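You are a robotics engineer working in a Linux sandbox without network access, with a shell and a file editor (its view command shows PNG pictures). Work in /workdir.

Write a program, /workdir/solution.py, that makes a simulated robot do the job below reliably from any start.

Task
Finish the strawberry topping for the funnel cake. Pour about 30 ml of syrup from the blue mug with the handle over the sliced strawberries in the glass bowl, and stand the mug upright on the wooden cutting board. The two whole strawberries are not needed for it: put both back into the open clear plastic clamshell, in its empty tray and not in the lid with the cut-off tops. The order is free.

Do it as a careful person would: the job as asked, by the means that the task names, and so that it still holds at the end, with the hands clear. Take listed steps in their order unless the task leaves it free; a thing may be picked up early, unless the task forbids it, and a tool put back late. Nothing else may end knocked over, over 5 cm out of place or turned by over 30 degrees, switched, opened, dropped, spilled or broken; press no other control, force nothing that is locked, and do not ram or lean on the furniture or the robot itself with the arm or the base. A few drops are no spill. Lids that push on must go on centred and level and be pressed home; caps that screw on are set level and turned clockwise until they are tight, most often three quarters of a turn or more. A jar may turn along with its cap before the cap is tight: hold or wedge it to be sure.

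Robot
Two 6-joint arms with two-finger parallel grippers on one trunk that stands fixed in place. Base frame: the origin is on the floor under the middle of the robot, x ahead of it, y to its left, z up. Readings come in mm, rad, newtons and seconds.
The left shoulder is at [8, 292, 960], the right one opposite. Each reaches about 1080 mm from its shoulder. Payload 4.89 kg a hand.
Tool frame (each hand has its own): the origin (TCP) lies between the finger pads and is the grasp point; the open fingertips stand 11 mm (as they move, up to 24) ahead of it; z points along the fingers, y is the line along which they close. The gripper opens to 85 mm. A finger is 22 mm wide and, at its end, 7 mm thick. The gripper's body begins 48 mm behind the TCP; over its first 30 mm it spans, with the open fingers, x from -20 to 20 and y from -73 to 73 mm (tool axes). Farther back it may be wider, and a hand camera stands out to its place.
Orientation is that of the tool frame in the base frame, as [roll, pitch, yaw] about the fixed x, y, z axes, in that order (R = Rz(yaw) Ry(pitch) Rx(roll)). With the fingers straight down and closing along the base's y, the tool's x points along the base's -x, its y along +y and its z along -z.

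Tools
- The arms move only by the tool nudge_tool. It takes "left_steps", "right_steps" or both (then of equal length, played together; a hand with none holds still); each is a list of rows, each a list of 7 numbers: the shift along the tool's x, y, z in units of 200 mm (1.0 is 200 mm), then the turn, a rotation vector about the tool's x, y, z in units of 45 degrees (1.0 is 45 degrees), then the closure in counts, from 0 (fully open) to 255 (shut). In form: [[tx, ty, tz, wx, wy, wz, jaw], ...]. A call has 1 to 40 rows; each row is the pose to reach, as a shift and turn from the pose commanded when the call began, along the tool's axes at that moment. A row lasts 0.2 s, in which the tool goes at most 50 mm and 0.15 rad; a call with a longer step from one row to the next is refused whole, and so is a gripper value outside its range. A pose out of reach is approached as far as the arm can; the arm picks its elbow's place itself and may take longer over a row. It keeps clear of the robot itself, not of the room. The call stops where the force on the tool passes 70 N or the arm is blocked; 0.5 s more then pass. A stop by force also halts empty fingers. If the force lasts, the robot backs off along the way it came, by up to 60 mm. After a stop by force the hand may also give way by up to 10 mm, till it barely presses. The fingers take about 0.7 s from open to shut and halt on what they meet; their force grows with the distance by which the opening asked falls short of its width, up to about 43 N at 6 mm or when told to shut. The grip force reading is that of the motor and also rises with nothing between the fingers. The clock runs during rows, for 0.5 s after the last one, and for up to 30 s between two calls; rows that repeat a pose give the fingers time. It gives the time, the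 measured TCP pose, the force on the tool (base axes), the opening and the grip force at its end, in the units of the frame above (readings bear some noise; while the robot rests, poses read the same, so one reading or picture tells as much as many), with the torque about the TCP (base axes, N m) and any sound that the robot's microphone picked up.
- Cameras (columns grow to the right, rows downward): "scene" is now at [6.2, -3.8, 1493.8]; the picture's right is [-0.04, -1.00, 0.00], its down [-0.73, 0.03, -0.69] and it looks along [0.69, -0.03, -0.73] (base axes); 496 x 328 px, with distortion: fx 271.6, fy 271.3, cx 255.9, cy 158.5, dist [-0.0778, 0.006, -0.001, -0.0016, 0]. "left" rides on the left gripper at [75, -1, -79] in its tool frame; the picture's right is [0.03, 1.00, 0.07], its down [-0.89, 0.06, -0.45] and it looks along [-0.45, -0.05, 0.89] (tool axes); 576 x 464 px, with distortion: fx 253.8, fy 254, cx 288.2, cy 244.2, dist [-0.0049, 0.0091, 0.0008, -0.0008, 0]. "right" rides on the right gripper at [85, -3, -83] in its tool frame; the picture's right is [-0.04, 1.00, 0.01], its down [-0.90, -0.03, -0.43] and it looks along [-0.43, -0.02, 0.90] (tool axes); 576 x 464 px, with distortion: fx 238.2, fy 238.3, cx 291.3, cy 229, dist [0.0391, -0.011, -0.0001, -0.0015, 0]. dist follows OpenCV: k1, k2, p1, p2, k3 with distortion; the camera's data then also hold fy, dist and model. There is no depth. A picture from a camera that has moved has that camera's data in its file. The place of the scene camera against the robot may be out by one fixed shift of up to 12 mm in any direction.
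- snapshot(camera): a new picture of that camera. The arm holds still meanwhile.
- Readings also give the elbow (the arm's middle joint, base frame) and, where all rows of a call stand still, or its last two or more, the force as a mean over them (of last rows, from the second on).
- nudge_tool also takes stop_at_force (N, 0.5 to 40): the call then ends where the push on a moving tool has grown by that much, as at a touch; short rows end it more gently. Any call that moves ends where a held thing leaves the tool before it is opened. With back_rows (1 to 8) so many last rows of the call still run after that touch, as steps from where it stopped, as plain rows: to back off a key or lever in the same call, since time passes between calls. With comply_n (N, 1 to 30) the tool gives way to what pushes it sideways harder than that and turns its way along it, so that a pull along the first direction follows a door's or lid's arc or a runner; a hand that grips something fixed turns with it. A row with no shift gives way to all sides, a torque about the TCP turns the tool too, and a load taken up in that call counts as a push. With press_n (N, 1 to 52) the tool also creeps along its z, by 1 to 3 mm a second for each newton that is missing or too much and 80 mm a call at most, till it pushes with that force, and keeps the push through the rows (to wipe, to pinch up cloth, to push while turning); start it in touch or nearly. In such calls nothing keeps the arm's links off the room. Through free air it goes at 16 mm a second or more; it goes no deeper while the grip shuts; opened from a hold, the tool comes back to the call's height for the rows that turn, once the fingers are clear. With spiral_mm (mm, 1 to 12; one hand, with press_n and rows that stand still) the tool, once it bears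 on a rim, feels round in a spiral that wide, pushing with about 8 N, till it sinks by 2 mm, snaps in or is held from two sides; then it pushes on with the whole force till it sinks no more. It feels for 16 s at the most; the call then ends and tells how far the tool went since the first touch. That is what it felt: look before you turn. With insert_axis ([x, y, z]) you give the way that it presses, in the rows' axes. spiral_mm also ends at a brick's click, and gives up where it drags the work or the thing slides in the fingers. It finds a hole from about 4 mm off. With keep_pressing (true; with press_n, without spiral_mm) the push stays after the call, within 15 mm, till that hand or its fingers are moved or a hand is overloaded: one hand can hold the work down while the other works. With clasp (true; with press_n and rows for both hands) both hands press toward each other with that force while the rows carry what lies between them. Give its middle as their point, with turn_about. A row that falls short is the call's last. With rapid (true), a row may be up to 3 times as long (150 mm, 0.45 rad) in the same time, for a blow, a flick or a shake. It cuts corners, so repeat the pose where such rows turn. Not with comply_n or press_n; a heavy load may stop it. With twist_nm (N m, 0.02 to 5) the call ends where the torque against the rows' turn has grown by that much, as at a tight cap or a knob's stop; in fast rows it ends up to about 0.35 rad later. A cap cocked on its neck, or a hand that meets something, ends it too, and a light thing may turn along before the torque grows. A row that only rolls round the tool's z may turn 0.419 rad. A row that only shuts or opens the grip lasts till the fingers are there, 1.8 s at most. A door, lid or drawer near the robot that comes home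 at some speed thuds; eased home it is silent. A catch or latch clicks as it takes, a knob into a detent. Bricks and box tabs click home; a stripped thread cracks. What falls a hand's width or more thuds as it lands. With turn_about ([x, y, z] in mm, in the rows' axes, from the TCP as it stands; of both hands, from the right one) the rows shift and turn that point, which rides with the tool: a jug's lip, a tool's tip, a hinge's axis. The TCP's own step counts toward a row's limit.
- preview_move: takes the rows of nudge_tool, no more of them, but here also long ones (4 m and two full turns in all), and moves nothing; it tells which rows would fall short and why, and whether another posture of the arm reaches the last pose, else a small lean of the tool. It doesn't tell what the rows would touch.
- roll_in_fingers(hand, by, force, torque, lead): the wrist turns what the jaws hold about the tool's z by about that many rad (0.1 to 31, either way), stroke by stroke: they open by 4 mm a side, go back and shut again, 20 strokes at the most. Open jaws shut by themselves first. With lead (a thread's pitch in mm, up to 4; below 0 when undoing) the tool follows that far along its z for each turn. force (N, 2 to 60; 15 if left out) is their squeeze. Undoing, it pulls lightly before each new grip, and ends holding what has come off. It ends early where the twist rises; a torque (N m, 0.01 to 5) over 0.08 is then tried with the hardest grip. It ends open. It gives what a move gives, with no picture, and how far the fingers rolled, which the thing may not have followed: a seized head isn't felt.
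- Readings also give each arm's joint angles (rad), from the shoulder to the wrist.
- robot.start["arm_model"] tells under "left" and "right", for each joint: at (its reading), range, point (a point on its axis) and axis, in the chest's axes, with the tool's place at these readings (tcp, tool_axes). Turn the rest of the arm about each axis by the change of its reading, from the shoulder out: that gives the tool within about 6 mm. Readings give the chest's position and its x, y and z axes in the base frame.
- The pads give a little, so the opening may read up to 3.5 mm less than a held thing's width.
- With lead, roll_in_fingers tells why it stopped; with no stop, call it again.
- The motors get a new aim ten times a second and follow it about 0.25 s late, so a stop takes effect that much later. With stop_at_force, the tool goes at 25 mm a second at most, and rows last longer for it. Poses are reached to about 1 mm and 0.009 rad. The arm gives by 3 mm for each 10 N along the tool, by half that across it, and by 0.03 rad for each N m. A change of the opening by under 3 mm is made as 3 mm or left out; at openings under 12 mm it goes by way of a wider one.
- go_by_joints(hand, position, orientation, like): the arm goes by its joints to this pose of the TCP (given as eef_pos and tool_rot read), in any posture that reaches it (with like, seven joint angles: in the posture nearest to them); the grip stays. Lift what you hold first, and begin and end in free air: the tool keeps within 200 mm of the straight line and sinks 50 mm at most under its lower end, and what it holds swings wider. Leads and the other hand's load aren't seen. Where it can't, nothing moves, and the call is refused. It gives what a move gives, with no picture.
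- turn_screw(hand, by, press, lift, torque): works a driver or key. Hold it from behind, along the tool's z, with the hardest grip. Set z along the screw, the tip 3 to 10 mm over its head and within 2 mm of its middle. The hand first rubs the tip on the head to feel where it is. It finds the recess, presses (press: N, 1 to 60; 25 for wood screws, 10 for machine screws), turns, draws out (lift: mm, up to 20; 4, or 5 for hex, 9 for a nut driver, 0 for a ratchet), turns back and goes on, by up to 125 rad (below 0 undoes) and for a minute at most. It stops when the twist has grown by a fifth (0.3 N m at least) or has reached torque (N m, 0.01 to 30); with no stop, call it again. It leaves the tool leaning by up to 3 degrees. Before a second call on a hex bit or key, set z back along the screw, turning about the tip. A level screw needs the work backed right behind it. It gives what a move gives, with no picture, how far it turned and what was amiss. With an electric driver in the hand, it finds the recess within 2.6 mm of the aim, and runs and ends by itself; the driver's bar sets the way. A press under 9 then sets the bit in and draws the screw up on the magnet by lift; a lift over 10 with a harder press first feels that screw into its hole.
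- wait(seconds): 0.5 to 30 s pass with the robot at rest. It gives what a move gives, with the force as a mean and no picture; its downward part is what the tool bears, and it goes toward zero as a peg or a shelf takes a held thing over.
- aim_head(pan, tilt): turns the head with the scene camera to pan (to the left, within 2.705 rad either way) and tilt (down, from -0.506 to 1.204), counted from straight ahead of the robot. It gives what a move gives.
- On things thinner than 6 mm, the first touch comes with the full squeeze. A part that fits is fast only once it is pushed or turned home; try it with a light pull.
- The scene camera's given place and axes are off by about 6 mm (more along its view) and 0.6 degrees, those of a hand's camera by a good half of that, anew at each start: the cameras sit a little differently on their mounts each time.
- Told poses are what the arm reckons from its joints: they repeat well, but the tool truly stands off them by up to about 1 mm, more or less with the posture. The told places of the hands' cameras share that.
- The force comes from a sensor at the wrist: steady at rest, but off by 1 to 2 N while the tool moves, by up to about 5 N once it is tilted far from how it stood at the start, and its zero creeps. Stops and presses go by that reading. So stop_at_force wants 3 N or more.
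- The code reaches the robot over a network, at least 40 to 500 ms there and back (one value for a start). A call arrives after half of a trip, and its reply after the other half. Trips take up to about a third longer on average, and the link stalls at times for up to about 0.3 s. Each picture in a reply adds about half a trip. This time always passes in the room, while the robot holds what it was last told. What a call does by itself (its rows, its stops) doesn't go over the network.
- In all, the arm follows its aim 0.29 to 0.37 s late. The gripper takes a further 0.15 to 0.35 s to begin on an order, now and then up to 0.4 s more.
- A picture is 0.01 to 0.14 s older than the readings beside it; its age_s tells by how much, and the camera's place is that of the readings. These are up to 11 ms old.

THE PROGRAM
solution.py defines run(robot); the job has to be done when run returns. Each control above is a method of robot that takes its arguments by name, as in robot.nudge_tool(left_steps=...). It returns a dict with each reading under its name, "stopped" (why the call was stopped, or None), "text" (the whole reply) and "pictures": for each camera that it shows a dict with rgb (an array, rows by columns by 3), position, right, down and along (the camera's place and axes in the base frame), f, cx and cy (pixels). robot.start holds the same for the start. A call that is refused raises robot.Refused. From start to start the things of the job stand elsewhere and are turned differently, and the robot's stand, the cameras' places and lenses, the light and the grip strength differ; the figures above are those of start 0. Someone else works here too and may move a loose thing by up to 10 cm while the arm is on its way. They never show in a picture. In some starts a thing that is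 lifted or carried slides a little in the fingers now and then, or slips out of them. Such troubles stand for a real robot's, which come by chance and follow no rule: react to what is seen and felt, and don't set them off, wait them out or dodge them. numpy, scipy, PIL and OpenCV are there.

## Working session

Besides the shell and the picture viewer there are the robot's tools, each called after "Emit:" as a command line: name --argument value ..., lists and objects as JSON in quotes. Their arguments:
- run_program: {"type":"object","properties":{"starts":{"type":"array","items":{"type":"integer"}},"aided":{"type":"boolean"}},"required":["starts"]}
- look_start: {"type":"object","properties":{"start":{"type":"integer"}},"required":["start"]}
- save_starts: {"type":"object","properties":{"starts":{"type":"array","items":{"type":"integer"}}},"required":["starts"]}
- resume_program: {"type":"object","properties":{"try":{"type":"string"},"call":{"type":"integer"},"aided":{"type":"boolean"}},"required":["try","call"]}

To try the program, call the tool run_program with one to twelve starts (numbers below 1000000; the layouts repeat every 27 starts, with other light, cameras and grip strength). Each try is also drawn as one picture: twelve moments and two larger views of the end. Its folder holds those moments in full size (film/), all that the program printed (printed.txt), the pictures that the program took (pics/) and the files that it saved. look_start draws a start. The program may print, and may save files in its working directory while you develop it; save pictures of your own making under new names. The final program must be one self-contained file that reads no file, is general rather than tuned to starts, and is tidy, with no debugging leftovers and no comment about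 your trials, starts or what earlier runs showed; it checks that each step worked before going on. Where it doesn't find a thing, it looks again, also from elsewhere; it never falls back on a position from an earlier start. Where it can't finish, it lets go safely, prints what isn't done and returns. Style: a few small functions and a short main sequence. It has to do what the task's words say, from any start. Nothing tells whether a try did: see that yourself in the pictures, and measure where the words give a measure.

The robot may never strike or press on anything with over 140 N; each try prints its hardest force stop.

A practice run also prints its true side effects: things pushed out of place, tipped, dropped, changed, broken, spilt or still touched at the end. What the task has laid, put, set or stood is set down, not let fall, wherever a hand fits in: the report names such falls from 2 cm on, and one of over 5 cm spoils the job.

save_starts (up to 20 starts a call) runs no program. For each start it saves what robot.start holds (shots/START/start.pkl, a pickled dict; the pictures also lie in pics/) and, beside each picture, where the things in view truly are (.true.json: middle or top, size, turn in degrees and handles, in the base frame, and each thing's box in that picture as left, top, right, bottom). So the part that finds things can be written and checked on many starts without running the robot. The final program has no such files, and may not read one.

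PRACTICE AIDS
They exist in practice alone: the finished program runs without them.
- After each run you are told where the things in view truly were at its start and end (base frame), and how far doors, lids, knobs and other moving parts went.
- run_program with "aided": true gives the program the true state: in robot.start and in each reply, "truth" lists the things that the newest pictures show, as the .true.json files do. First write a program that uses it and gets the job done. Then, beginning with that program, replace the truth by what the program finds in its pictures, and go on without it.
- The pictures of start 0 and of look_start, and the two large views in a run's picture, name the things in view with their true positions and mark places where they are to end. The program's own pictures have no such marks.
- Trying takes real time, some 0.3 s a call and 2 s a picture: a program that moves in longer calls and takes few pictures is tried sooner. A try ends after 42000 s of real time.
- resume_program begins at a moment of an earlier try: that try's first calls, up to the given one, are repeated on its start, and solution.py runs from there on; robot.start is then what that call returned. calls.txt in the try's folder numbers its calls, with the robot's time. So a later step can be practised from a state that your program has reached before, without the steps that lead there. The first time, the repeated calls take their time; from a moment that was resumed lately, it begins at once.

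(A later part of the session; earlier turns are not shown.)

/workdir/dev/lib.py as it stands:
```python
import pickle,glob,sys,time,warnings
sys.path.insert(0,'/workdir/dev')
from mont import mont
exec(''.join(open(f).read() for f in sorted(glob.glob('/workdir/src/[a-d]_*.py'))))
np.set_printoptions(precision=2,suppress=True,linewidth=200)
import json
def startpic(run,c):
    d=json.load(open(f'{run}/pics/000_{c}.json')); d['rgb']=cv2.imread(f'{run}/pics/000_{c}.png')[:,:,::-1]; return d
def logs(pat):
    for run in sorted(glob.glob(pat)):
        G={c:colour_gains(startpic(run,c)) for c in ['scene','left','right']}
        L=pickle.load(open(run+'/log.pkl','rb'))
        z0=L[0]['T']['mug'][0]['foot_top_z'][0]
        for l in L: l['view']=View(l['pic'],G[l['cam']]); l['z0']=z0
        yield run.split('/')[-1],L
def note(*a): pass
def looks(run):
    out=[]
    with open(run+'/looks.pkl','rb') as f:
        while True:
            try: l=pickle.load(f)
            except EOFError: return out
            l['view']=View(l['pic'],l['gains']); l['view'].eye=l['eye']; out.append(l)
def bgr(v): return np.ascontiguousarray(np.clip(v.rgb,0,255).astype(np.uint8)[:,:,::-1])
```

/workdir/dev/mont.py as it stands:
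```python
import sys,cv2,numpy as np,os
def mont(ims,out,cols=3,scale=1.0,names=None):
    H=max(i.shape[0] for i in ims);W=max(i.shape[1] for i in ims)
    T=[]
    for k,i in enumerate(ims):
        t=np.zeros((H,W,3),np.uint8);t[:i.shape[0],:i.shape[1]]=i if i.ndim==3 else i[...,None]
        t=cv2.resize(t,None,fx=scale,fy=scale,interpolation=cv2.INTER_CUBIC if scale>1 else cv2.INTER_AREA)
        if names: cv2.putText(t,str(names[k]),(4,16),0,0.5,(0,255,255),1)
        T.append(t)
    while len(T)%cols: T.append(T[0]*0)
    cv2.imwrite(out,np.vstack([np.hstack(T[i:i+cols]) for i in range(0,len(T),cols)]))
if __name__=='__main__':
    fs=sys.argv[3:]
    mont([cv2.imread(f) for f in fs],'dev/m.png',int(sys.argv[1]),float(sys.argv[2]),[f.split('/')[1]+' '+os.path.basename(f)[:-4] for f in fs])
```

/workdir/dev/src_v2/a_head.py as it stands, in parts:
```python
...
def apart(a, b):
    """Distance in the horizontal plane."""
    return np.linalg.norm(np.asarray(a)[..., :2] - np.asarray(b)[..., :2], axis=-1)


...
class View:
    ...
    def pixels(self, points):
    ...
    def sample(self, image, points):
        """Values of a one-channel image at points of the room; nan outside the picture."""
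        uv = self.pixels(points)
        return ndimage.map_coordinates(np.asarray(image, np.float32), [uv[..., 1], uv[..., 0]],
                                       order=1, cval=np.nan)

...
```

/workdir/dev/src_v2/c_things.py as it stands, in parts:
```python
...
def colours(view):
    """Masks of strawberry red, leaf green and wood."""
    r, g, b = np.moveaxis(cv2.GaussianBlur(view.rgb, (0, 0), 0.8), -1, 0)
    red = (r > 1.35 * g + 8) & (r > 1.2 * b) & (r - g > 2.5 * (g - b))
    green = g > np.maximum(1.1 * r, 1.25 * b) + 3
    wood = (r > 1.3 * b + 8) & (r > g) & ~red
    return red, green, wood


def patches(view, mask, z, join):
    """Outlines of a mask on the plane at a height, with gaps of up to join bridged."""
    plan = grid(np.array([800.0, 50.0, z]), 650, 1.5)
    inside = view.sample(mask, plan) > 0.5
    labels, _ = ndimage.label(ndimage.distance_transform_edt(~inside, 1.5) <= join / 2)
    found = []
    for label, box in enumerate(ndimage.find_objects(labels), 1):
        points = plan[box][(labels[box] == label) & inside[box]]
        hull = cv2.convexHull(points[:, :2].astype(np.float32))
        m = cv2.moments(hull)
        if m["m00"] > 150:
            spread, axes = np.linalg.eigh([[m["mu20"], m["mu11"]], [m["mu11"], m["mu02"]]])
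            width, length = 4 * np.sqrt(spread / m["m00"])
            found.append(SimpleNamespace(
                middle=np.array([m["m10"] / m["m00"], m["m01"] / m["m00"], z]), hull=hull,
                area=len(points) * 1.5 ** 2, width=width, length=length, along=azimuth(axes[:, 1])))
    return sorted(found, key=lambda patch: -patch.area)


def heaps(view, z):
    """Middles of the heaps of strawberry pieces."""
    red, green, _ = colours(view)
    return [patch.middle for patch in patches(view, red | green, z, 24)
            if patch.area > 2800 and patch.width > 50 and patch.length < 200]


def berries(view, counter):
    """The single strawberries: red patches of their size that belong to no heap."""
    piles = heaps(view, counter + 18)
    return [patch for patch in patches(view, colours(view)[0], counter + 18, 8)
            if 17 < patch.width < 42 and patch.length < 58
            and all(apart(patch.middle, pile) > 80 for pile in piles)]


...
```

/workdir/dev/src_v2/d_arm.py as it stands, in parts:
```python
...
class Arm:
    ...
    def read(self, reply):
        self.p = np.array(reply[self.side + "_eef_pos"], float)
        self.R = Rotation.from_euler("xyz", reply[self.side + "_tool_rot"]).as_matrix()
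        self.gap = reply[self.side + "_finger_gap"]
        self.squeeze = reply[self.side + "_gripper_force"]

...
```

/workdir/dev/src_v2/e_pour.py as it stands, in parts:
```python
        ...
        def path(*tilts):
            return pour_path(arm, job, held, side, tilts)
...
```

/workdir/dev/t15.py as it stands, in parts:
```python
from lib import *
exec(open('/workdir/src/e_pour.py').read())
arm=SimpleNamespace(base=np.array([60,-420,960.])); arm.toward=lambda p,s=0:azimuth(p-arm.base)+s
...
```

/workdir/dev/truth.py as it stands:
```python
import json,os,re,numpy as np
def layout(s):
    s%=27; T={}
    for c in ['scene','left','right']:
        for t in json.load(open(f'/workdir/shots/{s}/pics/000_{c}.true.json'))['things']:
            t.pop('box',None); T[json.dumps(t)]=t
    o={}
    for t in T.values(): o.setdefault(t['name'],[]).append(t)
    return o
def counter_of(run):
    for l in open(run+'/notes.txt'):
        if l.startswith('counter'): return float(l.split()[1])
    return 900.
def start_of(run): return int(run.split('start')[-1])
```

```bash
cd /workdir && python3 - <<'E'
import re
def sub(f,a,b):
    s=open(f).read(); assert s.count(a)==1,(f,a,s.count(a)); open(f,'w').write(s.replace(a,b))
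f='src/c_things.py'
sub(f,'''    """Masks of strawberry red, leaf green and wood."""
    r, g, b = np.moveaxis(cv2.GaussianBlur(view.rgb, (0, 0), 0.8), -1, 0)
    red = (r > 1.35 * g + 8) & (r > 1.2 * b) & (r - g > 2.5 * (g - b))
    green = g > np.maximum(1.1 * r, 1.25 * b) + 3
    wood = (r > 1.3 * b + 8) & (r > g) & ~red
    return red, green, wood
''','''    """Masks of strawberry red, leaf green and wood; red ends well short of the wood's own hue."""
    r, g, b = np.moveaxis(cv2.GaussianBlur(view.rgb, (0, 0), 0.8), -1, 0)
    hue = np.degrees(np.arctan2(np.sqrt(3) * (g - b), 2 * r - g - b))
    warm = (r > 1.3 * b + 8) & (r > g)
    tan = hue[warm & (hue > 19)]
    limit = np.clip(np.median(tan) - 12, 15, 22) if len(tan) > 5000 else 22
    red = (r > 1.35 * g + 6) & (r > 1.2 * b) & (hue < limit)
    return red, g > np.maximum(1.03 * r, 1.25 * b) + 3, warm & ~red
''')
sub(f,'''                middle=np.array([m["m10"] / m["m00"], m["m01"] / m["m00"], z]), hull=hull,
''','''                middle=np.array([m["m10"] / m["m00"], m["m01"] / m["m00"], z]), hull=hull, points=points,
''')
sub(f,'''def heaps(view, z):
    """Middles of the heaps of strawberry pieces."""
    red, green, _ = colours(view)
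    return [patch.middle for patch in patches(view, red | green, z, 24)
            if patch.area > 2800 and patch.width > 50 and patch.length < 200]


def berries(view, counter):
    """The single strawberries: red patches of their size that belong to no heap."""
    piles = heaps(view, counter + 18)
    return [patch for patch in patches(view, colours(view)[0], counter + 18, 8)
            if 17 < patch.width < 42 and patch.length < 58
            and all(apart(patch.middle, pile) > 80 for pile in piles)]
''','''def fruit(view, z, join=8):
    """The patches of strawberry, with their leaves."""
    red, green, _ = colours(view)
    return [patch for patch in patches(view, red | green, z, join)
            if patch.width > 17 and view.sample(red, patch.points).mean() > 0.2]


def heaps(view, z):
    """Middles of the heaps of strawberry pieces."""
    return [patch.middle for patch in fruit(view, z, 24)
            if patch.area > 2400 and patch.width > 55 and patch.length < 200]


def berries(view, counter):
    """The single strawberries: patches of their size that belong to no heap."""
    piles = heaps(view, counter + 18)
    return [patch for patch in fruit(view, counter + 18) if patch.width < 42 and patch.length < 62
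            and all(apart(patch.middle, pile) > 80 for pile in piles)]
''')
E
cat > dev/t24.py <<'E'
from lib import *
from truth import *
# berry / heap detection against the layouts, in looks before any berry is taken + later for the untouched
for run in sorted(glob.glob(sys.argv[1])):
    T=layout(start_of(run)); z=counter_of(run); L=looks(run)
    B=sorted([np.array([*t['centre'][:2],z+18.]) for t in T['strawberry']],key=lambda p:[t['centre'][2] for t in T['strawberry'] if t['centre'][0]==p[0]])
    bowl=np.array(T['glass bowl'][0]['centre']); tray=np.array(T['strawberry clamshell'][0]['centre'])
    print('==',run)
    for i,l in enumerate(L[:int(sys.argv[2])]):
        if l['cam']!='left' or l['held']: continue
        v=l['view']; bs=berries(v,z); red=colours(v)[0]; o=[]
        for n,p in zip('LU',B):
            uv=v.pixels(p); m=[b for b in bs if apart(b.middle,p)<25]
            if m: b=m[0]; o.append(f'{n} d{np.linalg.norm(v.eye-p):.0f} e{apart(b.middle,p):.0f} {b.width:.0f}x{b.length:.0f} r{v.sample(red,b.points).mean():.2f}')
            elif 20<uv[0]<556 and 20<uv[1]<270: o.append(f'{n} miss')
        for b in bs:
            if min(apart(b.middle,p) for p in B)>25: o.append(('tray' if apart(b.middle,tray)<90 else 'FALSE%s'%b.middle[:2].round())+f' {b.width:.0f}x{b.length:.0f}')
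        for h in heaps(v,z+20):
            o.append('bowl' if apart(h,bowl)<70 else 'tops' if 90<apart(h,tray)<165 else 'HEAP%s'%h[:2].round())
        print('  ',i,' | '.join(o))
E
python3 dev/t24.py 'runs/014*' 20
```

```text
== runs/014_start54
   4 L d581 e6 33x44 r0.98 | bowl | tops
   5 tops
   6 L d427 e6 29x34 r0.97 | U d469 e1 24x33 r0.63 | bowl
   7 L d213 e5 28x38 r0.98 | FALSE[887. -81.] 23x55 | FALSE[ 905. -115.] 18x44
   8 L d176 e5 28x39 r0.91
   11 tray 27x46 | tops
   12 L miss | U d473 e3 26x35 r0.55 | bowl
   13 L miss | U d412 e5 22x29 r0.50 | tray 29x57 | tops
   14 bowl
   15 L miss | tray 30x46 | bowl
   16 L miss | tray 27x45 | bowl | tops
   17 tray 27x46 | tops
   18 L miss | U d469 e3 27x36 r0.55 | bowl
   19 L miss | U d412 e4 22x29 r0.49 | tray 29x58 | tops
== runs/014_start59
   4 L d647 e5 36x48 r0.97 | U d540 e6 29x42 r0.89 | tops
   5 
   6 
   7 
   8 U d312 e13 29x50 r0.73 | tops
   9 L d448 e2 32x36 r0.98 | U d404 e3 24x32 r0.74 | bowl | tops
   10 L d299 e3 37x40 r0.96 | U d212 e1 29x32 r0.57 | FALSE[672. 322.] 22x35
   11 U d178 e4 29x34 r0.53
   14 tray 27x52 | tops
   15 L d447 e2 31x36 r0.98 | U miss | tray 27x49 | bowl | tops
   16 L d213 e1 29x38 r0.99
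   17 L d178 e2 28x39 r0.95
== runs/014_start61
   4 L d579 e9 33x46 r0.97 | U d446 e1 27x32 r0.73 | bowl | tops
   5 
   6 
   7 
   8 U d375 e8 29x57 r0.76 | tops
   9 L d422 e5 29x36 r0.96 | bowl
   10 L d213 e2 28x36 r0.99
   11 L d175 e1 28x37 r0.97
   14 U d338 e6 29x49 r0.73 | tray 25x46 | tops
   15 L miss | bowl
   16 L miss | U d489 e4 28x32 r0.80 | tray 24x43 | tops
   17 L miss | U d211 e2 26x32 r0.49 | tray 27x38
   18 U d173 e6 27x33 r0.50 | tray 31x37 | tops
   19 U d339 e7 30x50 r0.73 | tray 25x46 | tops
== runs/014_start63
   4 L d669 e5 34x48 r0.97 | U d510 e7 24x39 r0.80 | tops | bowl
   5 U d307 e8 26x45 r0.70 | tops
   6 L d454 e2 30x36 r0.97 | U d446 e4 28x30 r0.73 | bowl
   7 L d315 e4 31x47 r0.98 | U d212 e0 27x31 r0.49
   8 L d213 e2 27x38 r0.97
   9 L d181 e3 27x37 r0.96
   12 tray 28x48 | tops
   13 L miss | U d448 e4 29x30 r0.74 | bowl
   14 L miss | U d210 e0 26x31 r0.49
   15 U d181 e3 28x33 r0.47 | FALSE[876. 237.] 31x50
   16 tray 28x48 | tops
   17 L miss | U d447 e4 28x30 r0.74 | bowl
   18 L miss | U d212 e0 26x31 r0.48
   19 U d180 e3 29x33 r0.46
== runs/014_start64
   4 L d543 e8 30x42 r0.97 | U d496 e9 27x38 r0.80 | bowl | tops
   5 
   6 
   7 
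   8 tops
   9 L d424 e4 28x35 r0.96 | U d450 e4 23x28 r0.69 | bowl | tops
   10 L d212 e4 27x36 r0.98 | bowl
   11 L d181 e3 27x34 r0.98
   14 tray 29x47 | tops
   15 L miss | U d450 e5 24x28 r0.65 | bowl | tops
   16 L miss | U miss | tray 29x57 | bowl | tops
   17 
   18 L miss | U d533 e11 23x41 r0.74 | bowl | tops
   19 L miss | U d211 e2 25x31 r0.51
== runs/014_start65
   4 L d606 e7 34x49 r0.98 | tops | bowl
   5 tops
   6 L d431 e2 29x37 r0.97 | U d417 e3 26x30 r0.64 | bowl | tops
   7 L d222 e2 29x39 r0.94 | U d212 e2 28x32 r0.48
   8 L d207 e3 28x39 r0.95 | U d177 e2 30x34 r0.51
   11 tray 30x46 | tops
   12 L d431 e3 31x35 r0.97 | U miss | bowl | tops
   13 L d213 e3 29x41 r0.97 | FALSE[ 858. -115.] 26x46
   14 L d178 e4 28x40 r0.94 | U miss
   17 tray 31x46 | tray 29x43 | tops
== runs/014_start66
   4 L d618 e11 34x46 r0.97 | bowl | tops
   5 tops
   6 L d445 e2 31x37 r0.96 | U d435 e3 26x29 r0.67 | bowl
   7 L d259 e3 28x42 r0.82 | U d211 e2 28x31 r0.48
   8 L d213 e1 27x40 r0.98 | U d263 e6 31x45 r0.63 | FALSE[ 905. -194.] 27x50
   9 L d172 e3 28x39 r0.93 | U d199 e6 33x37 r0.66
   12 tray 29x42 | tops
   13 L miss | U d438 e2 26x29 r0.67 | bowl
   14 U d213 e2 28x31 r0.46
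   15 L miss | U d577 e5 27x48 r0.75 | tray 28x59 | tops
   16 U d213 e2 28x31 r0.48
   17 L miss | U d172 e4 29x33 r0.46
   18 tray 29x42 | tops
   19 L miss | U d434 e3 25x29 r0.68 | bowl
== runs/014_start67
== runs/014_start68
   4 L d647 e20 31x49 r0.97 | U d535 e5 29x42 r0.78 | bowl | tops
   5 tops
   6 tops
   7 L d423 e5 28x37 r0.96 | U d408 e5 18x30 r0.49 | bowl
   8 L d213 e2 27x36 r0.98
   9 L d173 e3 27x36 r0.96 | U d276 e3 29x56 r0.72
   12 tray 27x39 | tops
   13 L miss | U d408 e7 22x29 r0.54 | bowl
   14 L miss | U d438 e4 26x27 r0.79 | tray 28x53 | bowl | tops
   15 FALSE[829. -96.] 25x27
   16 bowl | tops
   17 L miss | U d535 e4 29x43 r0.78 | tray 28x43 | bowl | tops
   18 L miss | U d213 e3 25x30 r0.48
   19 L miss | U d175 e2 26x31 r0.46
== runs/014_start82
   5 L d578 e11 32x45 r0.98 | bowl | tops
   6 
   7 
   8 
   9 U d313 e2 28x32 r0.94 | tops
   10 L d421 e4 28x36 r0.97 | U d424 e5 26x29 r0.71 | bowl
   11 L d212 e3 27x39 r0.97
   12 L d175 e1 28x37 r0.96
   15 tray 22x46 | tops
   16 L miss | U d424 e5 26x29 r0.71 | bowl
   17 L miss | U d213 e3 27x31 r0.54
   18 U d176 e8 28x33 r0.52
   19 tray 22x45 | tops
== runs/014_start83
   4 L d653 e5 36x47 r0.97 | U d587 e10 27x49 r0.79 | bowl | tops
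   5 tops
   6 L d440 e4 31x35 r0.97 | U d408 e3 26x31 r0.60 | bowl
   7 L d237 e5 30x39 r0.96 | U d213 e3 27x32 r0.47 | bowl
   8 L d209 e8 29x39 r0.88 | U d182 e4 29x33 r0.45
   9 tops
   10 L d442 e4 30x36 r0.98 | U d410 e3 26x31 r0.61 | bowl
   11 L d236 e5 30x39 r0.96 | U d212 e2 28x31 r0.45 | bowl
   12 L d181 e5 28x39 r0.95 | U d181 e4 31x33 r0.50
   15 tray 30x37 | tops
   16 L d443 e4 30x36 r0.96 | U miss | bowl
   17 L d213 e4 28x40 r0.96
   18 L d182 e5 27x39 r0.92
== runs/014_start85
   4 L d679 e15 34x46 r0.97 | U d626 e6 28x53 r0.80 | bowl | tops
   5 tops
   6 L d467 e5 31x35 r0.96 | U d416 e4 26x27 r0.63 | bowl | tops
   7 L d212 e2 27x37 r0.98
   8 L d171 e5 27x36 r0.97 | U d206 e2 28x40 r0.55
   11 tray 27x46 | tops
   12 L miss | U d415 e5 26x27 r0.66 | tray 27x49 | bowl | tops
   13 L miss | U d536 e6 27x39 r0.82 | tray 28x48 | tops
   14 L miss | U d212 e4 26x30 r0.44
   15 U d170 e2 27x30 r0.48
   18 tray 28x45 | tray 28x44 | tops
```

```bash
cd /workdir && cat > dev/t25.py <<'E'
from lib import *
from truth import *
ims=[];names=[]
for a in sys.argv[1:]:
    r,k=a.split(':'); run='runs/'+r; L=looks(run); T=layout(start_of(run)); z=counter_of(run)
    up=max(T['strawberry'],key=lambda t:t['centre'][2]); p=np.array([*up['centre'][:2],z+21.])
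    for i in map(int,k.split(',')):
        v=L[i]['view']; uv=v.pixels(p)
        red,green,wood=colours(v)
        m=bgr(v)//2; m[wood]=(0,120,160); m[red]=(0,0,255); m[green]=(0,255,0)
        for im in (bgr(v),m):
            c=cv2.getRectSubPix(im,(40,40),tuple(map(float,np.rint(uv)+.5)))
            ims.append(cv2.resize(c,(200,200),interpolation=cv2.INTER_NEAREST)); names.append(f'{start_of(run)} {i}')
        u,w=np.rint(uv).astype(int); print(a,cv2.GaussianBlur(v.rgb,(0,0),.8)[w,u-9:u+10].round().astype(int).tolist())
mont(ims,'dev/m.png',8,1.0,names)
E
python3 dev/t25.py 014_start64:16,9 014_start68:7,13 014_start54:13 014_start59:9 014_start85:6 014_start82:10
```

```text
014_start64:16,9 [[72, 72, 71], [74, 70, 69], [73, 65, 62], [69, 54, 51], [62, 44, 39], [56, 37, 30], [50, 36, 25], [44, 37, 23], [39, 38, 21], [36, 39, 21], [36, 41, 22], [36, 41, 22], [35, 39, 22], [34, 37, 21], [36, 38, 24], [45, 43, 32], [56, 51, 43], [65, 60, 55], [68, 65, 63]]
014_start64:16,9 [[99, 78, 76], [95, 63, 59], [94, 51, 46], [97, 47, 39], [102, 49, 37], [104, 50, 36], [103, 52, 35], [105, 56, 37], [105, 60, 38], [100, 59, 37], [92, 55, 33], [83, 50, 30], [78, 47, 29], [79, 47, 33], [86, 54, 44], [97, 68, 62], [104, 84, 80], [106, 96, 93], [105, 102, 100]]
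014_start68:7,13 [[82, 59, 56], [67, 47, 39], [50, 40, 28], [36, 35, 21], [29, 33, 17], [30, 36, 17], [39, 45, 22], [50, 55, 30], [52, 58, 33], [46, 54, 31], [41, 49, 27], [38, 44, 24], [38, 39, 22], [41, 37, 24], [48, 42, 34], [55, 50, 46], [57, 55, 54], [57, 58, 57], [59, 60, 60]]
014_start68:7,13 [[88, 58, 52], [70, 50, 39], [49, 42, 28], [35, 38, 21], [33, 39, 20], [38, 44, 23], [45, 51, 27], [50, 56, 31], [47, 54, 31], [43, 50, 30], [41, 45, 28], [43, 40, 27], [46, 37, 28], [52, 40, 34], [62, 51, 48], [66, 60, 58], [66, 63, 63], [66, 65, 65], [67, 66, 67]]
014_start54:13 [[67, 66, 65], [69, 64, 62], [68, 57, 53], [63, 46, 38], [57, 40, 26], [49, 39, 21], [39, 37, 17], [30, 34, 14], [26, 33, 14], [27, 35, 16], [29, 38, 18], [30, 39, 20], [30, 38, 19], [34, 36, 19], [42, 35, 19], [52, 33, 19], [58, 32, 20], [63, 35, 26], [65, 41, 35]]
014_start59:9 [[113, 62, 61], [118, 57, 53], [115, 57, 50], [96, 55, 43], [71, 50, 34], [53, 46, 27], [45, 47, 24], [46, 51, 25], [48, 53, 26], [49, 54, 27], [48, 53, 27], [46, 49, 26], [43, 46, 25], [43, 45, 24], [46, 45, 25], [50, 45, 27], [56, 46, 32], [62, 49, 40], [66, 53, 49]]
014_start85:6 [[79, 60, 56], [74, 49, 44], [70, 43, 36], [61, 39, 31], [48, 36, 25], [42, 35, 23], [44, 38, 24], [53, 43, 29], [63, 48, 34], [58, 45, 31], [55, 43, 28], [60, 44, 29], [66, 41, 28], [67, 34, 25], [66, 34, 28], [70, 46, 43], [73, 60, 59], [73, 69, 69], [73, 73, 73]]
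014_start82:10 [[77, 45, 34], [68, 47, 33], [59, 46, 31], [52, 43, 28], [47, 40, 25], [44, 39, 23], [38, 39, 21], [36, 40, 22], [40, 46, 25], [45, 51, 29], [47, 51, 31], [48, 47, 30], [46, 38, 26], [44, 29, 21], [45, 26, 20], [49, 26, 23], [52, 29, 28], [57, 37, 37], [61, 47, 48]]
```

View /workdir/dev/m.png

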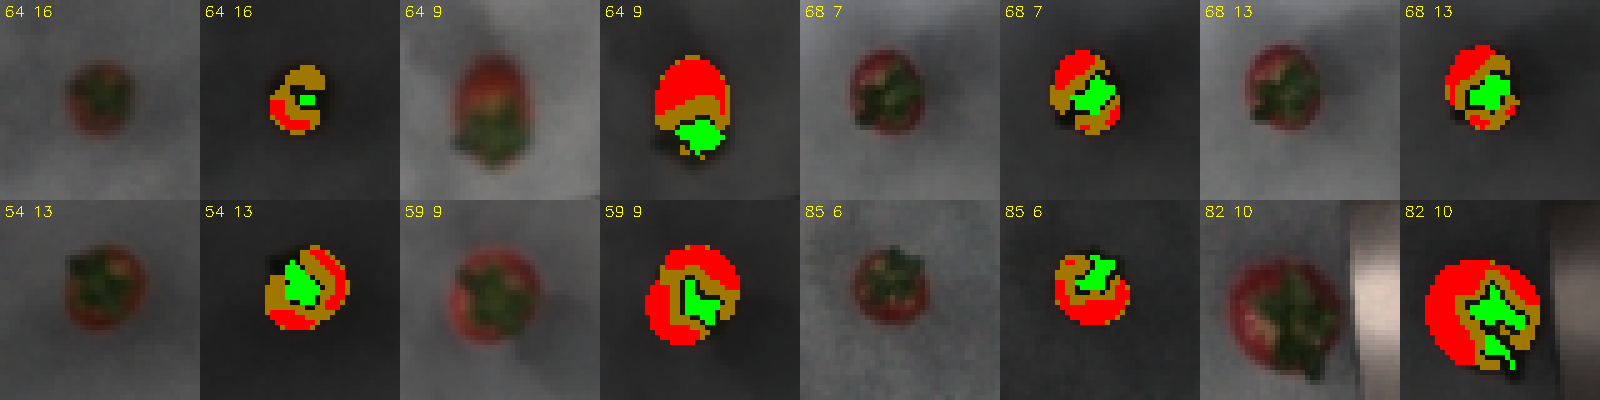

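```bash
cd /workdir && cat > dev/ed.py <<'E'
def sub(f,a,b):
    f='/workdir/src/'+f+'.py'
    s=open(f).read(); assert s.count(a)==1,(f,a,s.count(a)); open(f,'w').write(s.replace(a,b))
E
python3 - <<'E'
import sys; sys.path.insert(0,'dev')
from ed import sub
f='c_things'
sub(f,'''    """Masks of strawberry red, leaf green and wood; red ends well short of the wood's own hue."""
''','''    """Masks of strawberry red, of fruit with its leaves, and of wood."""
''')
sub(f,'''    warm = (r > 1.3 * b + 8) & (r > g)
    tan = hue[warm & (hue > 19)]
    limit = np.clip(np.median(tan) - 12, 15, 22) if len(tan) > 5000 else 22
    red = (r > 1.35 * g + 6) & (r > 1.2 * b) & (hue < limit)
    return red, g > np.maximum(1.03 * r, 1.25 * b) + 3, warm & ~red
''','''    coloured = np.maximum(r, g) > 1.3 * b + 7
    tan = hue[coloured & (hue > 19) & (r > g)]
    red_limit = np.clip(np.median(tan) - 12, 15, 22) if len(tan) > 5000 else 22
    red = (r > 1.35 * g + 6) & (r > 1.2 * b) & (hue < red_limit)
    labels, _ = ndimage.label(coloured & (r > g) & ~red)
    wood = (labels > 0) & (np.bincount(labels.ravel())[labels] > 1000)
    return red, red | coloured & ~wood, wood
''')
sub(f,'''    red, green, _ = colours(view)
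    return [patch for patch in patches(view, red | green, z, join)
            if patch.width > 17 and view.sample(red, patch.points).mean() > 0.2]
''','''    red, whole, _ = colours(view)
    return [patch for patch in patches(view, whole, z, join)
            if patch.width > 17 and view.sample(red, patch.points).mean() > 0.12]
''')
E
python3 dev/t24.py 'runs/014*' 20
```

```text
== runs/014_start54
   4 L d581 e6 33x45 r0.94 | bowl | tops
   5 tops
   6 L d427 e7 30x36 r0.89 | U d469 e1 23x33 r0.54 | bowl
   7 L d213 e5 28x38 r0.94
   8 L d176 e5 28x37 r0.92
   11 tray 29x47 | tops
   12 L miss | U d473 e2 27x34 r0.47 | bowl
   13 L miss | U d412 e4 26x31 r0.27 | tray 32x61 | tops
   14 bowl
   15 L miss | tray 32x48 | bowl
   16 L miss | tray 30x48 | bowl | tops
   17 tray 30x48 | tops
   18 L miss | U d469 e2 27x35 r0.47 | bowl
   19 L miss | U d412 e4 26x32 r0.24 | tray 31x61 | tops
== runs/014_start59
   4 L d647 e5 36x48 r0.97 | U d540 e7 29x44 r0.73 | tops
   5 
   6 
   7 
   8 U d312 e13 29x49 r0.65 | tops
   9 L d448 e1 32x37 r0.95 | U d404 e2 27x32 r0.45 | bowl | tops
   10 L d299 e3 37x39 r0.93 | U d212 e1 29x32 r0.44 | FALSE[672. 324.] 23x30
   11 U d178 e4 29x34 r0.43
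   14 tray 27x52 | tops
   15 L d447 e2 31x38 r0.95 | U miss | tray 28x49 | bowl | tops
   16 L d213 e1 29x38 r0.97
   17 L d178 e2 29x38 r0.95
== runs/014_start61
   4 L d579 e9 33x46 r0.97 | U d446 e1 27x31 r0.59 | bowl | tops
   5 
   6 
   7 
   8 U d375 e8 29x57 r0.74 | tops
   9 L d422 e5 29x37 r0.96 | bowl
   10 L d213 e2 28x37 r0.97
   11 L d175 e0 28x35 r0.97
   14 U d338 e6 29x47 r0.70 | tray 25x46 | tops
   15 L miss | bowl
   16 L miss | U d489 e4 28x32 r0.67 | tray 25x44 | tops
   17 L miss | U d211 e2 26x32 r0.40 | tray 27x38
   18 U d173 e6 26x33 r0.44 | tray 32x36 | tops
   19 U d339 e6 30x48 r0.70 | tray 25x46 | tops
== runs/014_start63
   4 L d669 e5 34x48 r0.97 | U d510 e6 24x37 r0.68 | tops | bowl
   5 U d307 e7 26x43 r0.66 | tops
   6 L d454 e2 30x37 r0.95 | U d446 e4 29x30 r0.52 | bowl | tops
   7 L d315 e4 31x47 r0.98 | U d212 e0 27x31 r0.42
   8 L d213 e2 27x37 r0.96
   9 L d181 e3 27x36 r0.97
   12 tray 28x48 | tops
   13 L miss | U d448 e4 29x30 r0.56 | bowl | tops
   14 L miss | U d210 e0 26x31 r0.42
   15 U d181 e3 28x33 r0.40 | FALSE[877. 238.] 31x50
   16 tray 28x48 | tops
   17 L miss | U d447 e4 29x30 r0.55 | bowl | tops
   18 L miss | U d212 e0 26x31 r0.40
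   19 U d180 e3 28x33 r0.41
== runs/014_start64
   4 L d543 e9 30x43 r0.95 | U d496 e8 29x36 r0.65 | bowl | tops
   5 
   6 
   7 
   8 tops
   9 L d424 e5 27x35 r0.94 | U d450 e5 26x30 r0.43 | bowl | tops
   10 L d212 e4 27x37 r0.95 | bowl
   11 L d181 e4 28x34 r0.96
   14 tray 30x48 | tops
   15 L miss | U d450 e6 26x31 r0.43 | tops | bowl
   16 L miss | U d405 e1 21x28 r0.19 | tray 31x59 | tops | bowl
   17 
   18 L miss | U d533 e11 26x39 r0.63 | bowl | tops
   19 L miss | U d211 e2 27x31 r0.37
== runs/014_start65
   4 L d606 e7 34x49 r0.98 | tops | bowl
   5 tops
   6 L d431 e3 29x38 r0.95 | U d417 e3 26x32 r0.40 | bowl | tops
   7 L d222 e2 29x39 r0.92 | U d212 e2 28x32 r0.40
   8 L d207 e1 29x35 r0.95 | U d177 e2 29x34 r0.44
   11 tray 30x46 | tops
   12 L d431 e3 31x36 r0.95 | U miss | bowl | tops
   13 L d213 e2 29x40 r0.96
   14 L d178 e4 29x39 r0.96 | U miss
   17 tray 31x46 | tray 30x43 | tops
== runs/014_start66
   4 L d618 e11 35x46 r0.97 | bowl | tops
   5 tops
   6 L d445 e2 31x37 r0.92 | U d435 e3 26x31 r0.49 | bowl
   7 L d259 e3 28x41 r0.80 | U d211 e2 28x31 r0.39
   8 L d213 e1 28x39 r0.96 | U d263 e6 31x43 r0.58 | FALSE[ 917. -260.] 21x56
   9 L d172 e2 29x37 r0.94 | U d199 e6 33x37 r0.60
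   12 tray 29x42 | tops
   13 L miss | U d438 e2 27x31 r0.48 | bowl
   14 U d213 e2 28x31 r0.38
   15 L miss | U d577 e4 28x46 r0.66 | tray 29x60 | tops
   16 U d213 e2 28x31 r0.39
   17 L miss | U d172 e4 28x33 r0.40
   18 tray 29x42 | tops
   19 L miss | U d434 e3 28x31 r0.46 | bowl
== runs/014_start67
== runs/014_start68
   4 L d647 e20 31x49 r0.97 | U d535 e5 29x41 r0.72 | bowl | tops
   5 tops
   6 tops
   7 L d423 e5 28x37 r0.96 | U d408 e5 23x30 r0.26 | bowl
   8 L d213 e2 27x36 r0.98
   9 L d173 e3 27x34 r0.97 | U d276 e2 29x54 r0.71
   12 tray 28x39 | tops
   13 L miss | U d408 e6 25x29 r0.30 | bowl
   14 L miss | U d438 e5 26x27 r0.54 | tray 29x53 | bowl | tops
   15 FALSE[829. -96.] 25x28
   16 bowl | tops
   17 L miss | U d535 e5 29x41 r0.70 | tray 28x44 | bowl | tops
   18 L miss | U d213 e3 25x30 r0.42
   19 L miss | U d175 e2 26x31 r0.40
== runs/014_start82
   5 L d578 e10 32x45 r0.98 | bowl | tops
   6 
   7 
   8 
   9 U d313 e2 27x31 r0.90 | tops
   10 L d421 e4 28x37 r0.94 | U d424 e5 28x30 r0.45 | bowl
   11 L d212 e3 27x39 r0.97
   12 L d175 e1 28x37 r0.97
   15 tray 22x45 | tops
   16 L miss | U d424 e5 28x30 r0.45 | bowl
   17 L miss | U d213 e4 27x32 r0.42 | FALSE[620. 358.] 17x28
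   18 U d176 e8 27x33 r0.46
   19 tray 22x46 | tops
== runs/014_start83
   4 L d653 e5 35x48 r0.96 | U d587 e10 27x48 r0.68 | bowl | tops
   5 tops
   6 L d440 e5 30x38 r0.91 | U d408 e3 27x31 r0.42 | bowl
   7 L d237 e5 30x38 r0.94 | U d213 e3 27x32 r0.42 | bowl
   8 L d209 e8 29x39 r0.86 | U d182 e3 27x33 r0.40
   9 tops
   10 L d442 e5 30x37 r0.95 | U d410 e3 26x32 r0.42 | bowl
   11 L d236 e5 30x39 r0.92 | U d212 e2 28x31 r0.40 | bowl
   12 L d181 e5 28x39 r0.93 | U d181 e4 31x32 r0.47
   15 tray 30x37 | tops
   16 L d443 e5 30x39 r0.92 | U miss | bowl
   17 L d213 e4 28x39 r0.95
   18 L d182 e4 28x37 r0.94
== runs/014_start85
   4 L d679 e14 35x46 r0.95 | U d626 e6 30x50 r0.76 | tops | bowl
   5 tops
   6 L d467 e5 31x37 r0.90 | U d416 e5 24x30 r0.40 | bowl | tops
   7 L d212 e2 28x36 r0.93
   8 L d171 e4 27x34 r0.95 | U d206 e1 27x37 r0.61
   11 tray 28x46 | tops
   12 L miss | U d415 e5 24x31 r0.38 | tray 29x50 | bowl | tops
   13 L miss | U d536 e6 29x37 r0.66 | tray 30x51 | tops
   14 L miss | U d212 e4 25x31 r0.41
   15 U d170 e2 26x31 r0.53
   18 tray 29x46 | tray 28x45 | tops
```

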